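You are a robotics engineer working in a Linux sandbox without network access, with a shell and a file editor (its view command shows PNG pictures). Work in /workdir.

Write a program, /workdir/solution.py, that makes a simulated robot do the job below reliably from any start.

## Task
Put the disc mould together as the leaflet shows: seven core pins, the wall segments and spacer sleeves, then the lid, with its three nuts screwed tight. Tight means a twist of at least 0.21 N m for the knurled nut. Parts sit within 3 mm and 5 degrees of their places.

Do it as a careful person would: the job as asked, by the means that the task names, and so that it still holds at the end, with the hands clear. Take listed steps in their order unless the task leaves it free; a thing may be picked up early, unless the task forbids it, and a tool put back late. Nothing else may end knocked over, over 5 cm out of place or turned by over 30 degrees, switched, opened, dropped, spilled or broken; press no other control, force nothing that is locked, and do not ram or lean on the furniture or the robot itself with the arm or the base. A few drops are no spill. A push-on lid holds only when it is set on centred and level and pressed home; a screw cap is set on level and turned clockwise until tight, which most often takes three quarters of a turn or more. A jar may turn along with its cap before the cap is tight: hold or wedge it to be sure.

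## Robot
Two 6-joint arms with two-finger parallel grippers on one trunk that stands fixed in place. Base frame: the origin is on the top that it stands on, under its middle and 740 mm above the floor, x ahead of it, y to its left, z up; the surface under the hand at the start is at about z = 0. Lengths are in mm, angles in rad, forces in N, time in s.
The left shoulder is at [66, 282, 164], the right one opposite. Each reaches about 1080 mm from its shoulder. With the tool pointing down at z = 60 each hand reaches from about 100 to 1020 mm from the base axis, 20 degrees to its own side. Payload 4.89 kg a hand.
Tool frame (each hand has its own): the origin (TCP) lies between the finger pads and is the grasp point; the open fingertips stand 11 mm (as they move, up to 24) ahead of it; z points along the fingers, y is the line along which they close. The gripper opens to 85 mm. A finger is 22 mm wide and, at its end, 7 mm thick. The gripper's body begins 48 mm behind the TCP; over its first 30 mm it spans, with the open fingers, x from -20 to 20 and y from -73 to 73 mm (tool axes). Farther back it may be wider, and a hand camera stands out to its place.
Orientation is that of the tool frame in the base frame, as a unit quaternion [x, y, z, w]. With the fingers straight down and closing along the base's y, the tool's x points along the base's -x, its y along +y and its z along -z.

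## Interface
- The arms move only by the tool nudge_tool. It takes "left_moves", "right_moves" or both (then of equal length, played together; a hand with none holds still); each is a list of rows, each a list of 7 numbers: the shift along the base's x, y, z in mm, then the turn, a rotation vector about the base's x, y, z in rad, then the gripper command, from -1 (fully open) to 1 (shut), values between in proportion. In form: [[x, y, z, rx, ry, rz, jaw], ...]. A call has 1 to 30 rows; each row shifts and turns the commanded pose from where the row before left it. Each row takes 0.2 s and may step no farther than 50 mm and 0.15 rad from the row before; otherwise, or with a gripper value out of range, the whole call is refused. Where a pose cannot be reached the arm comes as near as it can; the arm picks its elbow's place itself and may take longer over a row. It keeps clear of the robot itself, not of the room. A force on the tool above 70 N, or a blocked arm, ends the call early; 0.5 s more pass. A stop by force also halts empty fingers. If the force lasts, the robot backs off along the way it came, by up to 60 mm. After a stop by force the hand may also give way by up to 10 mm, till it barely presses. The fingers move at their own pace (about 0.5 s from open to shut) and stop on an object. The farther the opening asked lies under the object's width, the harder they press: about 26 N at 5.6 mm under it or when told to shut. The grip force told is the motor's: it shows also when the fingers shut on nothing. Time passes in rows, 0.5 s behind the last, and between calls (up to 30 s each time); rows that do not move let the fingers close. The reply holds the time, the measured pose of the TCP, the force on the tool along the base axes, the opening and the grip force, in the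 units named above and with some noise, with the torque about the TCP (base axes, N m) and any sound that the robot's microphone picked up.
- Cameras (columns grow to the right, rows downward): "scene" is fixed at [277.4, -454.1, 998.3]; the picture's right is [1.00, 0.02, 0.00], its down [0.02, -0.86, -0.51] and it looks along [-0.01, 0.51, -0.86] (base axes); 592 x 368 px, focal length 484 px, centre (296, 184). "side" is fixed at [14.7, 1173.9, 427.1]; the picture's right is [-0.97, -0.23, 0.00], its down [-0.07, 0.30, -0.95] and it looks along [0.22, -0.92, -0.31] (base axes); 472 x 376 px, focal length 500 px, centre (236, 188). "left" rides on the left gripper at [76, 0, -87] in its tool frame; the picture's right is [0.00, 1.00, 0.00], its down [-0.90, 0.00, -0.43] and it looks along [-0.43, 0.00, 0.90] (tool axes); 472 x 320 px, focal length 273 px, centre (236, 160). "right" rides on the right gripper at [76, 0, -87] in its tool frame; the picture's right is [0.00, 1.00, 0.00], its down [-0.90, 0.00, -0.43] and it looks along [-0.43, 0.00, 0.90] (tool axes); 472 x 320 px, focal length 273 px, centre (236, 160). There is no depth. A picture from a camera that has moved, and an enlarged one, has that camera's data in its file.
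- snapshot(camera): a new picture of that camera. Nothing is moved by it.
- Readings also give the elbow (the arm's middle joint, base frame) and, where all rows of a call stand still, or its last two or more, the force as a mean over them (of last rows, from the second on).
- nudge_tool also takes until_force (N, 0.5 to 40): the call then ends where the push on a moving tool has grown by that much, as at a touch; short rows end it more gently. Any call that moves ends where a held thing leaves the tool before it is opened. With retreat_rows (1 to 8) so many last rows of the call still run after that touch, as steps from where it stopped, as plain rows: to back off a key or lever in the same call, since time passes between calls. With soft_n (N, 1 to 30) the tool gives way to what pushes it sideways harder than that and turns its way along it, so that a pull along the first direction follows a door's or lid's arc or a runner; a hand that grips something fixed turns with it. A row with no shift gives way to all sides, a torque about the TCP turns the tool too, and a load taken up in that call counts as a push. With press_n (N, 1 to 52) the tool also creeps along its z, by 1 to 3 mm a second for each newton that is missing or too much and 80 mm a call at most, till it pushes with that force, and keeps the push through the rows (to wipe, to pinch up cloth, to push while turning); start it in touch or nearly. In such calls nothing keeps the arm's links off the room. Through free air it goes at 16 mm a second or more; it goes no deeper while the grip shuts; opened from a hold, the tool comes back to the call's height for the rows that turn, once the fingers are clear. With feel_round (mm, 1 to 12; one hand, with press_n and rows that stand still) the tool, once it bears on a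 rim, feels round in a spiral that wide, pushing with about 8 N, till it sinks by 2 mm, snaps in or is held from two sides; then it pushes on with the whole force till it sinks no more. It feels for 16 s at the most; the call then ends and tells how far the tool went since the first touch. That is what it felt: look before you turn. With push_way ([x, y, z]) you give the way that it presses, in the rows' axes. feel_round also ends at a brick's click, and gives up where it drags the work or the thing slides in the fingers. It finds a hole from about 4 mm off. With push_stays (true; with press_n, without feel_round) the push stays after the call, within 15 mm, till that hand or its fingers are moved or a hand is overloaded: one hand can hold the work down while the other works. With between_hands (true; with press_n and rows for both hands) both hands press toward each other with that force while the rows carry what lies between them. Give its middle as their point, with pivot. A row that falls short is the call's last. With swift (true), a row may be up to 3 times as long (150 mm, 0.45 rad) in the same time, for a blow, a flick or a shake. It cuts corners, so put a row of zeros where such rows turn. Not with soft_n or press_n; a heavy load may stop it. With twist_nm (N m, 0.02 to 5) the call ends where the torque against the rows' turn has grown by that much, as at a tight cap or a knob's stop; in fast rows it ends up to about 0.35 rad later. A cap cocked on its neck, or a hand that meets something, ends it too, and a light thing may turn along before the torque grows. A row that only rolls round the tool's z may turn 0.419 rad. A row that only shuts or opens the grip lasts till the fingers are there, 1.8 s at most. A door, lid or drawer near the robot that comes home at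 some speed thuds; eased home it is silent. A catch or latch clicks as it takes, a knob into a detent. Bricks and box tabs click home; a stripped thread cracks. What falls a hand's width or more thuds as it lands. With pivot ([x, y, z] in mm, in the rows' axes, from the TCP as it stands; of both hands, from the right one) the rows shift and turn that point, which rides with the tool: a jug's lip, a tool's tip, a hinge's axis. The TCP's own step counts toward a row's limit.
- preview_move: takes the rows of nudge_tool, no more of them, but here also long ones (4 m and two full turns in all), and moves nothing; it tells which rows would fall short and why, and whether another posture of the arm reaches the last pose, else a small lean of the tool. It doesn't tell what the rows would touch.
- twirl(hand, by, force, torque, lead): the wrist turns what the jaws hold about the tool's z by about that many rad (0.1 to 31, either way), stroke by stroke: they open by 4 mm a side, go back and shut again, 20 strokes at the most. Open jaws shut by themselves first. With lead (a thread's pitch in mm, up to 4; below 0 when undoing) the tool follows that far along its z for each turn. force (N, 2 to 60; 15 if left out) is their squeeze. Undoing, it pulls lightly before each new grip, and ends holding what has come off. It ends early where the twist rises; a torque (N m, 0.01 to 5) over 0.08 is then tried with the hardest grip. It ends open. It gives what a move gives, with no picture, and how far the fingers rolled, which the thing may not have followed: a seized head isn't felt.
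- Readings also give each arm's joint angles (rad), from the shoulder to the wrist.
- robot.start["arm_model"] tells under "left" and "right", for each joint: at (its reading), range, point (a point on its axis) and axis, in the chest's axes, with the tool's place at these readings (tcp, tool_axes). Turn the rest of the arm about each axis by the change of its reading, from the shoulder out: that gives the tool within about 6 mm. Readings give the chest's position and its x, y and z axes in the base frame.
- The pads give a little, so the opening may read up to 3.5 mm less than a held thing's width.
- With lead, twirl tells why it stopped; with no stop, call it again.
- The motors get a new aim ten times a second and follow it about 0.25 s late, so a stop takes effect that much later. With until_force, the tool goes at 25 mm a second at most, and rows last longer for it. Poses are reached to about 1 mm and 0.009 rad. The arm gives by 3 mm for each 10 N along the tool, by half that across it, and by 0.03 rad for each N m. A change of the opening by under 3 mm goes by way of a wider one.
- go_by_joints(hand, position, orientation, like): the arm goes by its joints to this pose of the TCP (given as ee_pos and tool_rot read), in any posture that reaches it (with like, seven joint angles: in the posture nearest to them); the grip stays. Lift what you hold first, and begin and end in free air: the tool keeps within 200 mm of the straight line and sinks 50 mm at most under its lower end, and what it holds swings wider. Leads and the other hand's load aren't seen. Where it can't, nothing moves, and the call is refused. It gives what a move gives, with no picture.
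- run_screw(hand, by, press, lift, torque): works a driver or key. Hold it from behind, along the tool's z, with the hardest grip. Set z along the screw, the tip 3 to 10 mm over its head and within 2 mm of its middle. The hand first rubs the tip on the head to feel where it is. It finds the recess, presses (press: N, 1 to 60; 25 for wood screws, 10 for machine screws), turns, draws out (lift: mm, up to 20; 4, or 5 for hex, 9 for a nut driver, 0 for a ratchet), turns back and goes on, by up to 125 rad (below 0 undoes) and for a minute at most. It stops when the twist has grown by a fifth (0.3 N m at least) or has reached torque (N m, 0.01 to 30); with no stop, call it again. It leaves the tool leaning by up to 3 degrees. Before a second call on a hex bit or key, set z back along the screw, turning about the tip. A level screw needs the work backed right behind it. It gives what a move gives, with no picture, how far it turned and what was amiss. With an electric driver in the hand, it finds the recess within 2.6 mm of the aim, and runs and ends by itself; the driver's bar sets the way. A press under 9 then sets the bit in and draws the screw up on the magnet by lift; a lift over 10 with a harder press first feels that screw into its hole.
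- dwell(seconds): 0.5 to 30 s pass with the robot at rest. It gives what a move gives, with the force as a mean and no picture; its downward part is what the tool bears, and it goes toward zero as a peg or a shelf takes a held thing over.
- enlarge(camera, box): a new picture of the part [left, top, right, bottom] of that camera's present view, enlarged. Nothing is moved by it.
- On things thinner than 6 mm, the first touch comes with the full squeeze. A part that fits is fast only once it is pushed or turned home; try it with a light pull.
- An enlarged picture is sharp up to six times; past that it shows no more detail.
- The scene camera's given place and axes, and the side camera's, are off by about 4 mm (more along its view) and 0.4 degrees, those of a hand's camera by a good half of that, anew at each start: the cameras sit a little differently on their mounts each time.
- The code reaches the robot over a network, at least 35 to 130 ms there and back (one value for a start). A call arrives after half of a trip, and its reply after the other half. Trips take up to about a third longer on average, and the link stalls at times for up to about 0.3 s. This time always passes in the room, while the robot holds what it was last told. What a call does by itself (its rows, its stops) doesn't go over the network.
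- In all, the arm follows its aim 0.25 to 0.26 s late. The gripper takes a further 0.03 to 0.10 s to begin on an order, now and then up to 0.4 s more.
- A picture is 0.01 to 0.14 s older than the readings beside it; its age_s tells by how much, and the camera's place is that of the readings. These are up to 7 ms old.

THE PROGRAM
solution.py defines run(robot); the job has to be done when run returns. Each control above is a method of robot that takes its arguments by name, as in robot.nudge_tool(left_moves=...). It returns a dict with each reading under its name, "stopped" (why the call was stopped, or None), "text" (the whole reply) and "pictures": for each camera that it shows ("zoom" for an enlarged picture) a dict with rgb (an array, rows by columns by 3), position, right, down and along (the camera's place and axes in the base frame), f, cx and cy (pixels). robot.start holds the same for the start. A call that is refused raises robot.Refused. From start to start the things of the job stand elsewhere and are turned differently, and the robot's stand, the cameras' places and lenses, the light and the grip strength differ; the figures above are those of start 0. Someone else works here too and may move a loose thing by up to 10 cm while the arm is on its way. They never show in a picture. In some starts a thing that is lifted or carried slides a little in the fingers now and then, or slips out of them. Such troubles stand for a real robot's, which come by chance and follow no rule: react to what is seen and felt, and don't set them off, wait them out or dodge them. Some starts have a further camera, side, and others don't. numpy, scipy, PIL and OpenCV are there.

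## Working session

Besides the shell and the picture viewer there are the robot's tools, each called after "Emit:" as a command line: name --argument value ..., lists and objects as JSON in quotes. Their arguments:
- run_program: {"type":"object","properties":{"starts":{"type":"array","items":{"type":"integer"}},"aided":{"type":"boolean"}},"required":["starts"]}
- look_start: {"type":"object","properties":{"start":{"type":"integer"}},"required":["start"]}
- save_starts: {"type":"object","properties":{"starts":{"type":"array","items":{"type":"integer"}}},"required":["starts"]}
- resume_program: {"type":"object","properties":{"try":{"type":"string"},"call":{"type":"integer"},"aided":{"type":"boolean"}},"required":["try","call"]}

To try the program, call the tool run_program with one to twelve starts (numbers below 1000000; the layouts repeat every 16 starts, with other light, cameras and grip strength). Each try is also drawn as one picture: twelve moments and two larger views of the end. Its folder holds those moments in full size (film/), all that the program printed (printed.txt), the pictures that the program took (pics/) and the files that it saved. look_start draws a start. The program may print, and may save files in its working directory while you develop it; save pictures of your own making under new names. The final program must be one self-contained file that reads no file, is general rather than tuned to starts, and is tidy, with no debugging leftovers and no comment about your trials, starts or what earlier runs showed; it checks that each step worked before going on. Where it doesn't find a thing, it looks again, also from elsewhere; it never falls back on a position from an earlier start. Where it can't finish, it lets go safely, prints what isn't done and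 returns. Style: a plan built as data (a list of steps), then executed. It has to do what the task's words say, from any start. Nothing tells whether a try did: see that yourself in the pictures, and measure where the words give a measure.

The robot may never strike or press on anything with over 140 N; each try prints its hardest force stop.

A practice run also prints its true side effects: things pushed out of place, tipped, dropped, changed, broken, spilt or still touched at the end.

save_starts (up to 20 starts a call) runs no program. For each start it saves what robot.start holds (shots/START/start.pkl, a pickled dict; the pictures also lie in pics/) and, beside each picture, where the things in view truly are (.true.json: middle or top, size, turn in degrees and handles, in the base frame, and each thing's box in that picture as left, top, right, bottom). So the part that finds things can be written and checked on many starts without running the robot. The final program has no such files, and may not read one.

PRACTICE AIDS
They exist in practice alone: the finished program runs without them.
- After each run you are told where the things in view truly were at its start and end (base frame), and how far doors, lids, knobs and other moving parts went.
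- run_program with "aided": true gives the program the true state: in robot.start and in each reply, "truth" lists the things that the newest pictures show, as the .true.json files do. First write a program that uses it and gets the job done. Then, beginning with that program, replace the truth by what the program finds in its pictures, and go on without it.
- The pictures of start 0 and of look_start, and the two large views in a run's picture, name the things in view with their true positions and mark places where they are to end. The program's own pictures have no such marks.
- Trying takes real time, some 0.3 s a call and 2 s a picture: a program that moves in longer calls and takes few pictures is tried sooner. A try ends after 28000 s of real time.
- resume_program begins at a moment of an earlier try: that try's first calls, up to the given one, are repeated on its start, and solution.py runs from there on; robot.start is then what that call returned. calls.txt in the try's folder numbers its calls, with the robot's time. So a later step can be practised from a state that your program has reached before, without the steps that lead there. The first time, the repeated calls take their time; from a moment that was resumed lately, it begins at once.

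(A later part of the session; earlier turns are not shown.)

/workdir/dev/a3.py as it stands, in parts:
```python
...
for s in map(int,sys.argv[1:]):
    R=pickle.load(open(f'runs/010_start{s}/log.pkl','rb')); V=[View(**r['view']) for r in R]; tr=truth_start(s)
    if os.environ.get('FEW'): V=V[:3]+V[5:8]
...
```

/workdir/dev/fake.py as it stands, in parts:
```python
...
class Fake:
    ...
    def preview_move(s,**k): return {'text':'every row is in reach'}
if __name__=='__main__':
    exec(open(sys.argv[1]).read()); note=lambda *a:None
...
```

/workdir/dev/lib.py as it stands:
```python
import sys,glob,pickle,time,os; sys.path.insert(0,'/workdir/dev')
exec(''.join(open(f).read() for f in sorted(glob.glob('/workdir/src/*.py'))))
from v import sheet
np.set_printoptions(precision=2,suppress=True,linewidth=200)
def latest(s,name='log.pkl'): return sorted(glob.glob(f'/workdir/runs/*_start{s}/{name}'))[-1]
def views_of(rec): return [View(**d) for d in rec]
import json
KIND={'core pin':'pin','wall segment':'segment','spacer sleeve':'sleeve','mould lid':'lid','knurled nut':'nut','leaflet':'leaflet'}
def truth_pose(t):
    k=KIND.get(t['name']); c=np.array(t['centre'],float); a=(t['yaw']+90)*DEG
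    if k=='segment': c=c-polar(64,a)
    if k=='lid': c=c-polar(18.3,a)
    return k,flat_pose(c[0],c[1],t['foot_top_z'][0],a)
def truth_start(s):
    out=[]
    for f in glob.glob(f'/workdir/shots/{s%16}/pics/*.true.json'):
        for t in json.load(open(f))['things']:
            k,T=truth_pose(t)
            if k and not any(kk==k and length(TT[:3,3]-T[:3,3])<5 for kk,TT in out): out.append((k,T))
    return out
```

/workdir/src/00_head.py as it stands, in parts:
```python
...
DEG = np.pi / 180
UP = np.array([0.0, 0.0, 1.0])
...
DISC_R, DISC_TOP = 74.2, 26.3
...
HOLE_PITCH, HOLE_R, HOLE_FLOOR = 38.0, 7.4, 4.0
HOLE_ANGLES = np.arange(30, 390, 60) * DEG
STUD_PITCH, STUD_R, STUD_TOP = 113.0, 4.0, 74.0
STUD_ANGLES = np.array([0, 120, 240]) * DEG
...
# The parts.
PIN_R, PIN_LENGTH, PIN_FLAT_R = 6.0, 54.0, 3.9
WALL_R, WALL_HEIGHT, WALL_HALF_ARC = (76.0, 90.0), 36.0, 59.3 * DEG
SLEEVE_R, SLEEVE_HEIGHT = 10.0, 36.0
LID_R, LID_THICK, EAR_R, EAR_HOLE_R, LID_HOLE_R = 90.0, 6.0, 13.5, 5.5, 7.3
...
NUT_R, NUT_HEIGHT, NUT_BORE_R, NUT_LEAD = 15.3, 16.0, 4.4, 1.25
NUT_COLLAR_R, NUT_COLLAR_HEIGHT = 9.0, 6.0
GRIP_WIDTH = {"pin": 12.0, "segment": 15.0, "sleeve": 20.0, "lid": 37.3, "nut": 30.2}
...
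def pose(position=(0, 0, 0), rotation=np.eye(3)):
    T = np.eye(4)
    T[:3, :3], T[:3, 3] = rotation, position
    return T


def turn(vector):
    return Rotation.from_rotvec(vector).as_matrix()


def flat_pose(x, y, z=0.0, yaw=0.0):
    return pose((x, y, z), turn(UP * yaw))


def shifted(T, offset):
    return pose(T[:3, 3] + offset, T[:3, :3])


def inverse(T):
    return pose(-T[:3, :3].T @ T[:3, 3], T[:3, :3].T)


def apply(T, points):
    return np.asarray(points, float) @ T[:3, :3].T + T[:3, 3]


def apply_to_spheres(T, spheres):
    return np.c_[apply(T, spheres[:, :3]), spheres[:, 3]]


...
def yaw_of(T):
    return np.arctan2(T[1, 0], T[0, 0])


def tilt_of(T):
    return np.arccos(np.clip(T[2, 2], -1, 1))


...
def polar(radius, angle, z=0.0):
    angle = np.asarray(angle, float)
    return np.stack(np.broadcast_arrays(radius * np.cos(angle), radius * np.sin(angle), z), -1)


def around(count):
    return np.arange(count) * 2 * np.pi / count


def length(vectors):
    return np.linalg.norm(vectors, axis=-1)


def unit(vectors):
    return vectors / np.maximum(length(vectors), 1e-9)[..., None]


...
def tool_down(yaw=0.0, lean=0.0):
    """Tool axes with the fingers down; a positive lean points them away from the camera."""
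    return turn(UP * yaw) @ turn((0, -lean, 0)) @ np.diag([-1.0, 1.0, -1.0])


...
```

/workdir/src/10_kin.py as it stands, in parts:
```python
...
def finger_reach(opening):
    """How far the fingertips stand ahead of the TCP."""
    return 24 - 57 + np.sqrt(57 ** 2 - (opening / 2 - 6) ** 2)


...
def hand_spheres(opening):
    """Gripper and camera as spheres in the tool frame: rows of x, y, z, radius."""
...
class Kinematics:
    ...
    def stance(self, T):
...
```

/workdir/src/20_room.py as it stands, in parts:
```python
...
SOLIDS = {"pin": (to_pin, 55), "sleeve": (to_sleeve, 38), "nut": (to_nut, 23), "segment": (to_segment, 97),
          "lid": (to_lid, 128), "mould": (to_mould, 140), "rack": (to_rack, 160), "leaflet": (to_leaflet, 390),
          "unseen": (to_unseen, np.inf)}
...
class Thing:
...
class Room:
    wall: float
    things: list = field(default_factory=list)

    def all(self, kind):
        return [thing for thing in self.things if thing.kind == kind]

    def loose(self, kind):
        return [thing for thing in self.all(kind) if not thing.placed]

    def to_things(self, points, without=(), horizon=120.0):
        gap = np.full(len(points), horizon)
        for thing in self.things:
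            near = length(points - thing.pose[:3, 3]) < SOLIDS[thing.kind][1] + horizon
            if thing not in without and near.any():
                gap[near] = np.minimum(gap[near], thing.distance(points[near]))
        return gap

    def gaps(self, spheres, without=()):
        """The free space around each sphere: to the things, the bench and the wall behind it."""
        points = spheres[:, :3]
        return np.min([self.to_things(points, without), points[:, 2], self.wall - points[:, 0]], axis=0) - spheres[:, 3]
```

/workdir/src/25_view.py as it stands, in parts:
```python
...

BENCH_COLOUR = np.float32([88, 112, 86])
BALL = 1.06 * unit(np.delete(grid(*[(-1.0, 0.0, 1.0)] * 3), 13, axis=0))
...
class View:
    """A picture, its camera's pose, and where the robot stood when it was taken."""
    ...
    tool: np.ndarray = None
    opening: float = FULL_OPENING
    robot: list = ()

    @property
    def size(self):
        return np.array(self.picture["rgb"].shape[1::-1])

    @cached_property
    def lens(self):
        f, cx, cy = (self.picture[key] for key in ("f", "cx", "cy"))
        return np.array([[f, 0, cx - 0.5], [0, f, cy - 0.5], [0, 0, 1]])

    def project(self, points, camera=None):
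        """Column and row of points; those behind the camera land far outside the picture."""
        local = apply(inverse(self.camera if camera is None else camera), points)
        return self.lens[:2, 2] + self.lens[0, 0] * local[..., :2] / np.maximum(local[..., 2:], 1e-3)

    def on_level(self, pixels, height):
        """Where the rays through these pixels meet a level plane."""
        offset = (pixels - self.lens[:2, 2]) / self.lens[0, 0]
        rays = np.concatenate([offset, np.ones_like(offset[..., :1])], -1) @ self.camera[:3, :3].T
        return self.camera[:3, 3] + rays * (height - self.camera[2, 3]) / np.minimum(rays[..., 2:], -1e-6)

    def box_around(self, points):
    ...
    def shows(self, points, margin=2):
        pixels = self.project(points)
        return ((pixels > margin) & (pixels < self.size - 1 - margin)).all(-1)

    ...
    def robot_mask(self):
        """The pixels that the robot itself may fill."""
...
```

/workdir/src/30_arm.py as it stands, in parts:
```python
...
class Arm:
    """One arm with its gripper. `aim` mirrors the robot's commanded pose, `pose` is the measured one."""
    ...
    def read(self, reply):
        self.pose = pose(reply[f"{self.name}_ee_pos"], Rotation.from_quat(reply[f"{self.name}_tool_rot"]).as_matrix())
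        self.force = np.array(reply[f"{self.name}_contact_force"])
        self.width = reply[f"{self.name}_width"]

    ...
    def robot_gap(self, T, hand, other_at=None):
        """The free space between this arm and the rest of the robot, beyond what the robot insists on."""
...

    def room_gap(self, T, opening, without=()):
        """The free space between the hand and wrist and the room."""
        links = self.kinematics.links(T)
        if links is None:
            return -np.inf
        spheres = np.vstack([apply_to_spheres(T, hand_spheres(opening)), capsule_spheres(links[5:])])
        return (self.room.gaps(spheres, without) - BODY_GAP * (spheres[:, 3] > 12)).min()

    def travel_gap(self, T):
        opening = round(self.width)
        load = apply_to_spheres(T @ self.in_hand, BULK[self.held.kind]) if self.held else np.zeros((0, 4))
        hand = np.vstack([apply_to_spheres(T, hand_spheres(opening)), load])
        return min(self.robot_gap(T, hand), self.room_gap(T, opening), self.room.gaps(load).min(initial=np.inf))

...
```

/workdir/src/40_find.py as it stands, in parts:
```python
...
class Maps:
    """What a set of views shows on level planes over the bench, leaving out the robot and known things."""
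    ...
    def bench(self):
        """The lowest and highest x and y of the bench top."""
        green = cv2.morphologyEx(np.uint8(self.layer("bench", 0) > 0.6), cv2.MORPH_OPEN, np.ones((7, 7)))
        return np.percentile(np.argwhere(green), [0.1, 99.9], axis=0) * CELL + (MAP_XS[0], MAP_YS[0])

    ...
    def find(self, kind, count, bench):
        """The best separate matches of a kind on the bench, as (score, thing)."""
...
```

View /workdir/dev/a.png

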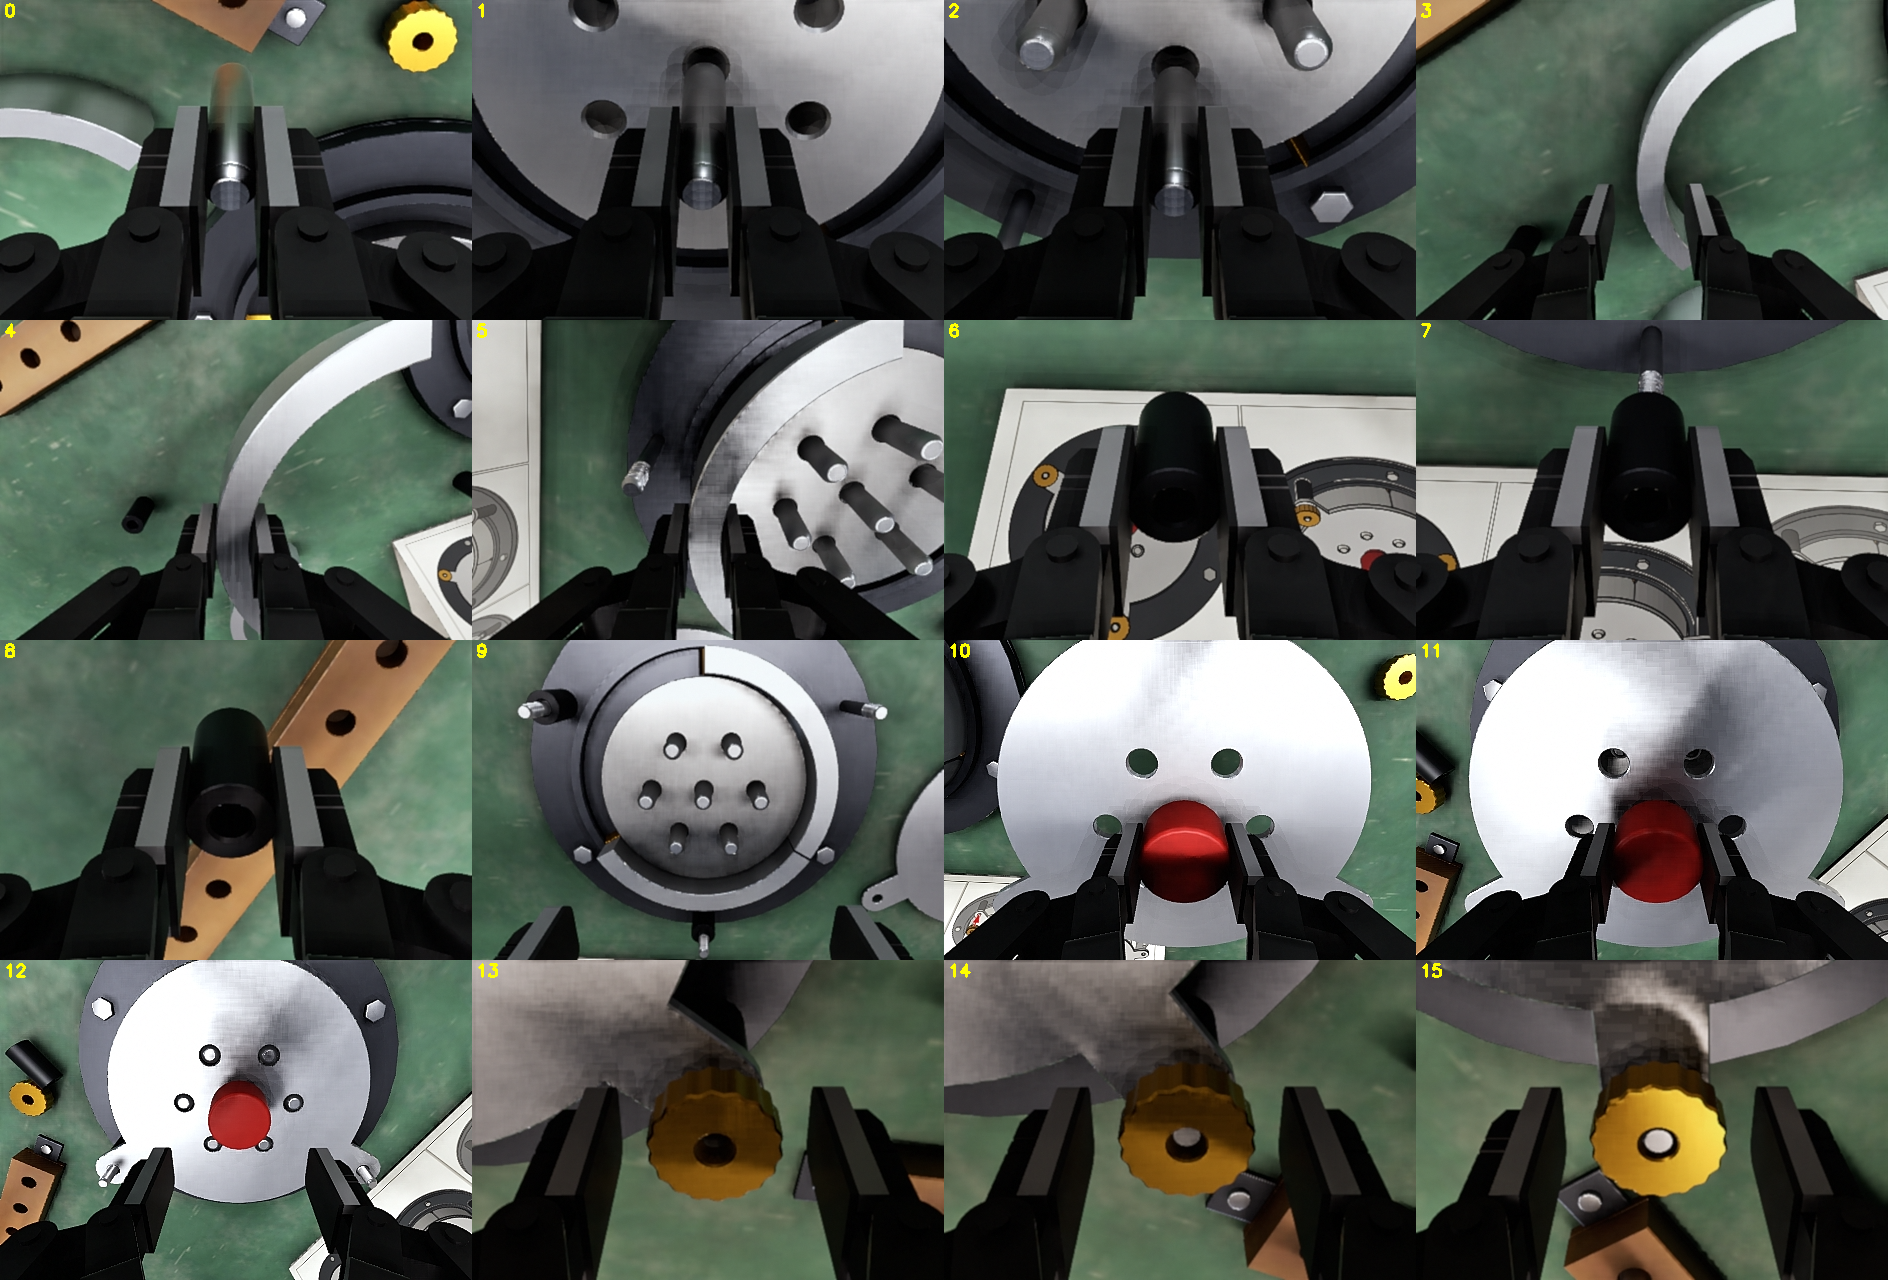

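```bash
cd /workdir && cat > src/50_fit.py <<'E'


# ---------------------------------------------------------------- measuring things by their edges

def rim(radius, z, faces, centre=(0, 0, 0), half_arc=np.pi):
    """Edge samples on a circle; `faces` are the (outward, upward) normals of the two faces that meet there.
    Each sample has four rows: its place, the edge's direction and the two normals."""
    count = int(np.clip(radius * half_arc / 1.2, 24, 100 * half_arc / np.pi + 20))
    angles = ((np.arange(count) + 0.5) / count * 2 - 1) * half_arc
    normals = [polar(outward, angles, upward) for outward, upward in faces]
    return np.stack([polar(radius, angles, z) + centre, polar(1, angles + np.pi / 2), *normals], 1)


def straight(start, end, normal, count=12):
    points = np.linspace(start, end, count + 2)[1:-1]
    rows = (points, unit(points[1] - points[0]), normal, normal)
    return np.stack(np.broadcast_arrays(*rows), 1)


TOP, FOOT, MOUTH = ((0, 1), (1, 0)), ((0, -1), (1, 0)), ((0, 1), (0, 1))
LOWER_END = ((0, -1), (0, -1))
HOLES = [np.zeros(3), *polar(HOLE_PITCH, HOLE_ANGLES)]
STUDS = list(polar(STUD_PITCH, STUD_ANGLES))
EDGES = {kind: np.concatenate(edges) for kind, edges in {
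    "pin": [rim(PIN_FLAT_R, PIN_LENGTH, MOUTH), rim(PIN_FLAT_R, 0, LOWER_END), rim(PIN_R, PIN_TAPER, ((1, 0), (1, 0)))],
    "sleeve": [rim(SLEEVE_R, SLEEVE_HEIGHT, TOP), rim(SLEEVE_R, 0, FOOT), rim(SLEEVE_BORE_R, SLEEVE_HEIGHT, MOUTH)],
    "nut": [rim(NUT_R - 0.3, NUT_HEIGHT, TOP), rim(NUT_BORE_R, NUT_HEIGHT, MOUTH),
            rim(NUT_R - 0.3, NUT_COLLAR_HEIGHT, FOOT)],
    "segment": [*(rim(radius, WALL_HEIGHT, MOUTH, half_arc=WALL_HALF_ARC) for radius in WALL_R),
                *(straight(*polar(np.array(WALL_R), side * WALL_HALF_ARC, WALL_HEIGHT), UP) for side in (-1, 1))],
    "lid": [rim(LID_R, LID_THICK, MOUTH), *(rim(LID_HOLE_R, LID_THICK, MOUTH, hole) for hole in HOLES[1:]),
            *(rim(EAR_HOLE_R, LID_THICK, MOUTH, stud) for stud in STUDS)],
    "mould": [rim(DISC_R, DISC_TOP, MOUTH), *(rim(HOLE_R, DISC_TOP, MOUTH, hole) for hole in HOLES)],
}.items()}
FLANKS = {"pin": (PIN_R, PIN_TAPER, PIN_LENGTH - PIN_TAPER), "sleeve": (SLEEVE_R, 0, SLEEVE_HEIGHT)}


def visible_edges(view, kind, T, room):
    """The places and directions, in a thing's own frame, of the edge samples that a view can show."""
    eye = apply(inverse(T), view.camera[:3, 3])
    edges = EDGES[kind]
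    if kind in FLANKS:
        radius, foot, top = FLANKS[kind]
        aside = np.arccos(min(radius / np.hypot(*eye[:2]), 1))
        for angle in np.arctan2(eye[1], eye[0]) + np.array([-aside, aside]):
            edges = np.concatenate([edges, straight(polar(radius, angle, foot), polar(radius, angle, top), unit(eye))])
    sight = unit(eye - edges[:, 0])
    facing = np.einsum("ijk,ik->ij", edges[:, 2:], sight).max(1) > 0.05
    on_rays = (edges[:, None, 0] + np.arange(5, 75, 3)[:, None] * sight[:, None]).reshape(-1, 3)
    blocked = np.minimum(SOLIDS[kind][0](on_rays) + 1, room.to_things(apply(T, on_rays), horizon=5))
    points = apply(T, edges[:, 0])
    shown = facing & (blocked.reshape(len(edges), -1).min(1) > 0.3) & view.shows(points, 4)
    columns, rows = np.round(view.project(points[shown])).astype(int).T
    shown[shown] = view.robot_mask[rows, columns] == 0
    return edges[shown, 0], edges[shown, 1]


def sample(image, pixels):
    return cv2.remap(image, np.float32(pixels), None, cv2.INTER_LINEAR)


def across(tensor, normals):
    """The part of a gradient tensor (xx, xy, yy) that lies along the given directions."""
    x, y = normals[..., 0], normals[..., 1]
    return tensor[..., 0] * x * x + 2 * tensor[..., 1] * x * y + tensor[..., 2] * y * y


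class EdgeFit:
    """Fits a thing's edges to pictures. relative(view, change) gives the thing's pose in the camera's
    frame for a list of changes; `spread` is how large each change is expected to be."""

    def __init__(self, kind, views, room, relative, spread):
        self.kind, self.views, self.room, self.relative = kind, views, room, relative
        self.spread = np.array(spread, float)
        self.change = np.zeros(len(spread))
        self.support = 0.0

    def samples(self, view):
        """Visible edge samples with their pixels, their normals in the picture and their pixels per mm."""
        T = view.camera @ self.relative(view, self.change)
        points, directions = visible_edges(view, self.kind, T, self.room)
        pixels = view.project(apply(T, points))
        along = unit(view.project(apply(T, points + 0.1 * directions)) - pixels)
        return points, pixels, along[:, ::-1] * (1, -1), view.lens[0, 0] / length(apply(T, points) - view.camera[:3, 3])

    def search(self, ranges):
        """Try every combination of the given values of the changes on the first view."""
        view = self.views[0]
        points, _, normals, scale = self.samples(view)
        if len(points) < 10:
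            return self
        changes = np.stack(np.meshgrid(*ranges), -1).reshape(-1, len(ranges))
        base = apply(self.relative(view, self.change), points)
        slopes = [(apply(self.relative(view, self.change + step), points) - base) * 1e3 for step in np.eye(len(ranges)) / 1e3]
        local = np.float32(base) + np.tensordot(np.float32(changes), np.float32(slopes), 1)
        tensor = view.gradients / (view.gradients[..., :1] + view.gradients[..., 2:] + FAINT_EDGE ** 2)
        tensor = cv2.GaussianBlur(tensor, (0, 0), 0.4 * scale.mean())
        seen = sample(tensor, view.lens[:2, 2] + view.lens[0, 0] * local[..., :2] / local[..., 2:])
        score = (across(seen, normals) - 0.7 * across(seen, normals[:, ::-1] * (1, -1))).mean(1)
        unlikely = ((changes / np.maximum(self.spread, 1e-6)) ** 2).sum(1)
        self.change = self.change + changes[np.argmax(score * (1 - 0.02 * np.minimum(unlikely, 12)))]
        return self

    def match(self, view, reach):
        """For each sample, the likeliest edge within `reach` mm of it, and how clear that edge is."""
        points, pixels, normals, scale = self.samples(view)
        if len(points) == 0:
            return points, pixels, normals, scale, scale
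        shares = np.linspace(-1, 1, 41)
        offsets = np.maximum(reach * scale, 1.5)[:, None] * shares
        seen = sample(view.gradients, pixels[:, None] + offsets[..., None] * normals[:, None])
        strength = np.sqrt(np.maximum(across(seen, normals[:, None]), 0))
        clear = strength ** 2 / (seen[..., 0] + seen[..., 2] + FAINT_EDGE ** 2)
        peaks = (strength > np.roll(strength, 1, 1)) & (strength >= np.roll(strength, -1, 1)) & (np.abs(shares) < 1)
        best = np.arange(len(points)), np.argmax(peaks * clear * strength ** 0.3 * (1 - 0.6 * shares ** 2), 1)
        return points, pixels + offsets[best][:, None] * normals, normals, scale, (peaks * clear)[best]

    def refine(self, reaches=(1.5, 1.0, 0.6, 0.6)):
        for reach in reaches:
            matches = [self.match(view, reach) for view in self.views]

            def misses(change):
                return np.concatenate([
                    ((view.project(points, inverse(self.relative(view, change))) - found) * normals).sum(1) / scale
                    for view, (points, found, normals, scale, _) in zip(self.views, matches)])

            clear = np.concatenate([match[-1] for match in matches])
            if len(clear) < 10:
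                return self

            def residuals(scaled):
                miss = misses(scaled * self.spread) / (0.3 * reach)
                return np.r_[np.sign(miss) * np.sqrt(clear * np.log1p(miss ** 2)), scaled]

            self.change = least_squares(residuals, self.change / np.maximum(self.spread, 1e-6), max_nfev=15).x * self.spread
            self.support = float(np.mean(clear * (np.abs(misses(self.change)) < 0.5)))
        return self


def changed(change):
    """The pose for a shift and a rotation vector."""
    return pose(change[:3], turn(change[3:6]))


def fit_pose(view, kind, T, room, frame, spread, ranges):
    """A thing's pose as a view shows it, and the share of its edges that bear it out.
    The pose may differ from T by the given shifts and turns, taken in `frame`."""
    def moved(change):
        return frame @ changed(change) @ inverse(frame) @ T

    fit = EdgeFit(kind, [view], room, lambda _, change: inverse(view.camera) @ moved(change), spread)
    fit.search(ranges).refine()
    return moved(fit.change), fit.support


def span(extent, step):
    return np.arange(-round(extent / step), round(extent / step) + 1) * step


def fit_resting(view, thing, room, slack=12.0):
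    """Measure a thing that rests near where it was last seen."""
    turns = thing.kind in ("segment", "lid", "mould") or tilt_of(thing.pose) > 1
    spread = (slack / 2, slack / 2, 0, 0, 0, 3 * DEG * turns)
    ranges = (span(slack, 1), span(slack, 1), 0, 0, 0, span(5 * DEG * turns, DEG))
    return fit_pose(view, thing.kind, thing.pose, room.without(thing), pose(thing.grip_point), spread, ranges)


def fit_camera(views, mould, room):
    """From several views of the bare disc: the error in the camera's mount, the mould's pose, the support."""
    others = room.without(mould)
    singles = [fit_pose(view, "mould", mould.pose, others, mould.pose, (8, 8, 5, 0.01, 0.01, 3 * DEG),
                        (span(16, 1.5), span(16, 1.5), span(8, 4), 0, 0, span(4.5 * DEG, 1.5 * DEG))) for view in views]
    views, poses = zip(*[(view, T) for view, (T, support) in zip(views, singles) if support > 0.45] or [(views[0], mould.pose)])

    def relative(view, change):
        return inverse(view.camera @ changed(change)) @ mould.pose @ flat_pose(change[6], change[7], 0, change[8])

    fit = EdgeFit("mould", views, others, relative, (4, 4, 4, 0.007, 0.007, 0.007, 10, 10, 0.1))
    points = EDGES["mould"][::10, 0]

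    def residuals(scaled):
        gaps = [view.project(points, inverse(relative(view, scaled * fit.spread))) - view.project(apply(T, points))
                for view, T in zip(views, poses)]
        return np.r_[np.ravel(gaps), scaled]

    fit.change = least_squares(residuals, fit.change, loss="soft_l1").x * fit.spread
    fit.refine()
    change = fit.change
    return changed(change), mould.pose @ flat_pose(change[6], change[7], 0, change[8]), fit.support * (len(views) >= 3)
E
python - <<'E'
s=open('/workdir/src/25_view.py').read()
s=s.replace('''    @cached_property
    def colours(self):''','''    @cached_property
    def gradients(self):
        """The colour gradient at each pixel, as a tensor (xx, xy, yy)."""
        shade = cv2.GaussianBlur(np.log(np.float32(self.picture["rgb"]) + 25), (0, 0), 0.9)
        dy, dx = np.gradient(shade, axis=(0, 1))
        return np.dstack([(dx * dx).sum(-1), (dx * dy).sum(-1), (dy * dy).sum(-1)])

    @cached_property
    def colours(self):''')
s=s.replace("BENCH_COLOUR =","FAINT_EDGE = 0.05\nBENCH_COLOUR =")
open('/workdir/src/25_view.py','w').write(s)
s=open('/workdir/src/00_head.py').read()
s=s.replace("PIN_R, PIN_LENGTH, PIN_FLAT_R = 6.0, 54.0, 3.9","PIN_R, PIN_LENGTH, PIN_FLAT_R, PIN_TAPER = 6.0, 54.0, 3.9, 4.0").replace("SLEEVE_R, SLEEVE_HEIGHT = 10.0, 36.0","SLEEVE_R, SLEEVE_HEIGHT, SLEEVE_BORE_R = 10.0, 36.0, 5.5")
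open('/workdir/src/00_head.py','w').write(s)
s=open('/workdir/src/20_room.py').read()
s=s.replace('''    wall: float
    things: list = field(default_factory=list)
''','''    wall: float
    things: list = field(default_factory=list)
    bench: np.ndarray = None

    def without(self, *things):
        return Room(self.wall, [thing for thing in self.things if thing not in things], self.bench)
''')
s=s.replace("def to_things(self, points, without=(), horizon=120.0):","def to_things(self, points, horizon=120.0):").replace("if thing not in without and near.any():","if near.any():")
s=s.replace("def gaps(self, spheres, without=()):","def gaps(self, spheres):").replace("self.to_things(points, without)","self.to_things(points)")
open('/workdir/src/20_room.py','w').write(s)
s=open('/workdir/src/30_arm.py').read()
s=s.replace("def room_gap(self, T, opening, without=()):","def room_gap(self, T, opening, room):").replace("(self.room.gaps(spheres, without) -","(room.gaps(spheres) -")
s=s.replace("self.room_gap(T, opening), self","self.room_gap(T, opening, self.room), self")
open('/workdir/src/30_arm.py','w').write(s)
E
cat > src/60_grasp.py <<'E'


# ---------------------------------------------------------------- choosing grasps

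PAD_HALF = 11.0
STANDOFF = 80.0      # the hand looks at a part from this far back
LIFT = 25.0          # a part is lifted straight up by this much before it is carried off
LEAST_GAP = 1.0
ENOUGH_GAP = 8.0
RELEASE_SLACK = 4.5
FINGER_LEVEL = {"pin": 33.0, "segment": 18.0, "sleeve": 18.0, "lid": 17.0, "nut": 4.0}
LEANS = np.array([0, -15, 15, -30, 30, -45, 45, -60]) * DEG
PARKS = [(155 * DEG, 400), (155 * DEG, 620), (105 * DEG, 400), (50 * DEG, 400)]


@dataclass
class Grasp:
    arm: Arm
    park: tuple
    in_hand: np.ndarray
    opening: float
    cost: float
    goal: np.ndarray = None

    def tool(self, part_pose):
        return part_pose @ inverse(self.in_hand)


def backed_off(T, distance):
    return shifted(T, -distance * T[:3, 2])


def park_pose(arm, park):
    bearing, radius = park
    return arm.kinematics.tool([-arm.kinematics.side * bearing, radius, 380, 0, 0, 0])


def ease_cost(gap):
    """Nothing for a roomy fit, more for a tight one, endless for none."""
    return np.inf if gap < 0 else 3 * max(0.0, 1 - gap / ENOUGH_GAP) ** 2


def holds(part):
    """Ways to take a part: (its pose, a point to pinch, the tool's yaw, the fingertips' level, a cost)."""
    T, yaw = part.pose, yaw_of(part.pose)
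    level = T[2, 3] + FINGER_LEVEL[part.kind]
    if part.kind == "segment":
        return [(T, apply(T, polar(83, angle)), yaw + angle + way, level, 3 * abs(angle))
                for angle in np.array([-14, 14, -19, 19, -26, 26]) * DEG for way in (-np.pi / 2, np.pi / 2)]
    return [(T, T[:3, 3], way, level, 0.0) for way in around(24)]


def tool_for(kind, point, yaw, lean, level):
    """The tool's pose with its pads over a point and their lowest corner at a level."""
    axes = tool_down(yaw, lean)
    pad = np.r_[point[:2], level + PAD_HALF * (np.cos(lean) + abs(np.sin(lean)))]
    return pose(pad - (finger_reach(GRIP_WIDTH[kind]) - PAD_HALF) * axes[:, 2], axes)


def pose_cost(arm, park, room, T, opening, rise):
    """How awkward it is to work at T: to come and go along the fingers, and to rise from there."""
    cost, other_at = 0.0, park_pose(arm.other, park)
    for pose_there in (T, backed_off(T, 25), backed_off(T, STANDOFF), shifted(T, UP * rise)):
        hand = apply_to_spheres(pose_there, hand_spheres(opening))
        gap = min(arm.room_gap(pose_there, opening, room) - LEAST_GAP, arm.robot_gap(pose_there, hand, other_at) / 3)
        cost = max(cost, ease_cost(gap))
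        if cost == np.inf:
            break
    return cost + 0.1 * abs(arm.kinematics.stance(T)[5])


def hover_height(goal):
    """How far over its goal a part is brought before it is lowered."""
    return STUD_TOP + 14 - goal[2, 3]


def release_opening(kind):
    return round(GRIP_WIDTH[kind] + 2 * RELEASE_SLACK)


def variants(kind, goal):
    """The poses of a part that all fill the same place."""
    return [goal @ flat_pose(0, 0, 0, yaw) for yaw in around({"segment": 1, "lid": 3}.get(kind, 24))]


def best_goal(arm, park, room, kind, in_hand, goals):
    """The handiest of the goals for a part that lies so in the hand, as (cost, goal)."""
    options = [(np.inf, None)]
    for goal in goals:
        T = goal @ inverse(in_hand)
        if T[2, 2] < -0.3:
            options.append((pose_cost(arm, park, room, T, release_opening(kind), hover_height(goal)), goal))
    return min(options, key=lambda option: option[0])


def plan_grasps(arms, active, room, part, goals):
    """Grasps of a part, the handiest first. With goals, only those that can also set it down at one."""
    others, round_part = room.without(part), part.kind in ("pin", "sleeve", "nut")
    for park in PARKS:
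        found = []
        for lean in LEANS:
            lean_cost = (4 if lean < 0 else 6) * abs(lean)
            if sum(grasp.cost < lean_cost for grasp in found) >= 4:
                break
            for arm in arms:
                setting = None
                for T, point, yaw, level, cost in holds(part):
                    tool = tool_for(part.kind, point, yaw, lean, level)
                    openings = [round(GRIP_WIDTH[part.kind] + 2 * slack) for slack in (9, RELEASE_SLACK)]
                    taking, opening = min((pose_cost(arm, park, room, tool, opening, LIFT) + 0.3 * rank, opening)
                                          for rank, opening in enumerate(openings))
                    if taking == np.inf:
                        continue
                    if not round_part or tilt_of(T) > 1 or setting is None:
                        setting = best_goal(arm, park, others, part.kind, inverse(tool) @ T, goals) if goals else (0.0, None)
                    cost += taking + setting[0] + lean_cost + 0.8 * (arm is not active)
                    if cost < np.inf:
                        found.append(Grasp(arm, park, inverse(tool) @ T, opening, cost))
        yield from sorted(found, key=lambda grasp: grasp.cost)
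E
cat > dev/a5.py <<'E'
from lib import *
from fake import Fake
import itertools
def world(s):
    f=f'dev/world{s}.pkl'
    if not os.path.exists(f):
        R=pickle.load(open(f'runs/010_start{s}/log.pkl','rb')); V=[View(**r['view']) for r in R]; known=[]; B=Maps(V).bench()
        for kind,n in (('leaflet',1),('mould',1),('rack',1),('lid',1),('segment',3),('nut',3),('sleeve',3)):
            known+=[th for sc,th in Maps(V,known).find(kind,n,B)]
            if kind=='rack': known+=[Thing('pin',known[-1].pose@pose((38*i,0,5))) for i in range(-3,4)]
        for th in known:
            c=[T for k,T in truth_start(s) if k==th.kind!='leaflet' and length(T[:2,3]-th.pose[:2,3])<12]
            if c: th.pose=c[0]
        pickle.dump((B,[(t.kind,t.pose) for t in known]),open(f,'wb'))
    B,L=pickle.load(open(f,'rb')); return Room(B[1,0]-15,[Thing(*x) for x in L],B)
if __name__=='__main__':
  for s in map(int,sys.argv[1:]):
    room=world(s); f=Fake(s); L,R=Arm(f,'left',room),Arm(f,'right',room); L.other,R.other=R,L; M=room.all('mould')[0].pose; active=R; print(s,end=': '); t0=time.time()
    slots={'pin':[M@pose(h+UP*4) for h in HOLES],'segment':[M@flat_pose(0,0,14,a) for a in STUD_ANGLES],'sleeve':[M@pose(h+UP*14) for h in STUDS],'lid':[M@pose(UP*50)],'nut':[M@pose(h+UP*64.5) for h in STUDS]}
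    for kind in slots:
        for G,part in zip(slots[kind],room.all(kind)):
            g=next(plan_grasps((L,R),active,room,part,variants(kind,G)),None); tag=''
            if g is None: g=next(plan_grasps((L,R),active,room,part,None),None); tag='RELAY'
            if g is None: print(f'NONE-{kind}{part.pose[:2,3].round()}',end=' ')
            else:
                T=g.tool(part.pose); active=g.arm
                print(f"{tag}{kind[:2]}{g.arm.name[0].upper()}{'' if g.park==PARKS[0] else 'p%d'%PARKS.index(g.park)}{np.arcsin(-T[2,0])/DEG:.0f}/{g.cost:.1f}",end=' ')
            part.pose=G; part.placed=True
    print(round(time.time()-t0),'s')
E
(python dev/a5.py 0 1 2 3 5 7 > /tmp/o1 &  python dev/a5.py 9 10 11 12 14 15 > /tmp/o2; wait; cat /tmp/o1 /tmp/o2)
```

```text
0: piR-0/0.1 piR-0/0.0 piR-0/0.0 piR-0/0.0 piR-0/0.0 piR-0/0.0 piR-0/0.0 seR-0/1.3 seR-0/1.2 seR-0/1.4 slR-0/0.1 slR-0/0.1 slR-0/0.0 liL-0/0.8 nuR-0/1.2 nuL-0/1.2 nuL-0/0.4 34 s
1: piR-30/2.4 piR-30/2.3 piL-0/2.1 piL-0/0.1 piL-0/0.0 piL-0/0.0 piL-0/0.0 seR-0/2.2 seR-0/1.4 seR-0/1.3 slR-0/0.1 slR-0/0.2 slR-0/0.0 liR-0/0.1 nuR-0/0.5 nuR-0/0.5 nuR-0/0.4 36 s
2: piR-0/0.3 piR-0/0.1 piR-0/0.1 piR-0/0.1 piR-0/0.0 piR-0/0.0 piR-0/0.0 seR-0/1.4 seR-0/1.2 seR-0/1.5 slL-0/0.9 slL-0/0.1 slR-0/0.8 liL-0/0.9 nuR-0/1.2 nuR-0/0.4 nuR-0/0.4 30 s
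3: piR-30/2.2 piL-0/1.2 piL-0/0.0 piL-0/0.0 piL-0/0.0 piL-0/0.0 piL-0/0.0 seL-0/1.4 seR-0/2.0 seR-0/2.0 slR-0/0.1 slL-0/1.4 slL-0/0.1 liR-0/0.9 nuR-0/0.4 nuR-0/0.4 nuR-0/0.4 33 s
5: piL-0/1.0 piL-0/0.0 piL-0/0.0 piL-0/0.0 piL-0/0.0 piL-0/0.0 piL-0/0.0 seL-0/1.3 seL-0/1.4 seL-0/1.3 slL-0/0.0 slL15/1.9 slR-0/0.8 liR-0/0.0 nuR-0/0.4 nuR-0/0.4 nuR-0/0.4 30 s
7: piR-0/0.3 piR-0/0.1 piR-0/0.1 piR-0/0.1 piR-0/0.0 piR-0/0.0 piR-0/0.0 seR-0/1.3 seR-0/1.3 seR-0/1.4 slR-0/0.1 slR-0/0.1 slR-0/0.0 liL-0/0.9 nuR-0/1.2 nuR-0/0.4 nuR-0/0.4 34 s
9: piR-0/0.0 piR-0/0.0 piR-0/0.2 piR-0/0.8 piR-15/1.5 piR-15/1.2 piL-0/0.8 seR-0/2.2 seR-0/1.4 seR-0/1.5 slR15/1.9 slR-0/0.1 slR-0/0.1 liR-0/0.1 nuL15/3.2 nuL-0/0.4 nuL-0/0.5 32 s
10: piL-0/1.0 piL-0/0.0 piL-0/0.0 piL-0/0.0 piL-0/0.0 piL-0/0.0 piL-0/0.0 seL-0/1.3 seR-0/2.0 seR-0/1.3 slR-30/2.7 slL-0/1.3 slL-0/0.1 liL-0/0.1 nuL-0/0.4 nuR-0/1.2 nuR-0/0.5 33 s
11: piR-0/0.5 piR-15/1.2 piR-15/1.3 piL-0/0.8 piL-0/0.0 piL-0/0.0 piL-0/0.0 seL-0/1.3 seL-0/2.0 seL-0/1.2 slR-0/0.8 slR-0/0.1 slR-0/0.1 liR-0/0.1 nuR-0/0.4 nuR-0/1.3 nuR-0/0.4 30 s
12: piR-0/0.1 piR-0/0.1 piR-0/0.1 piR-0/0.0 piR-0/0.0 piR-0/0.0 piR-0/0.0 seR-0/1.3 seR-0/1.2 seR-0/1.4 slR-0/0.1 slR-0/0.1 slR-0/0.0 liL-0/0.8 nuL-45/3.5 nuL-0/0.4 nuR-0/1.2 31 s
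14: piR-0/0.1 piR-0/0.1 piR-0/0.1 piR-0/0.0 piR-0/0.0 piR-0/0.0 piR-0/0.0 seR-0/1.3 seR-0/1.4 seR-0/1.3 slR-15/1.9 slR-0/0.1 slR-0/0.0 liL-0/0.9 nuL-15/1.7 nuR-0/1.2 nuR15/1.9 32 s
15: piL-0/1.0 piL-0/0.0 piL-0/0.0 piL-0/0.0 piL-0/0.0 piL-0/0.0 piL-0/0.0 seL-0/1.3 seL-0/1.3 seL-0/1.5 slL-0/0.1 slL-0/0.0 slR-0/0.8 liL-0/0.9 nuR15/2.7 nuR-0/0.4 nuR-0/0.4 36 s
```

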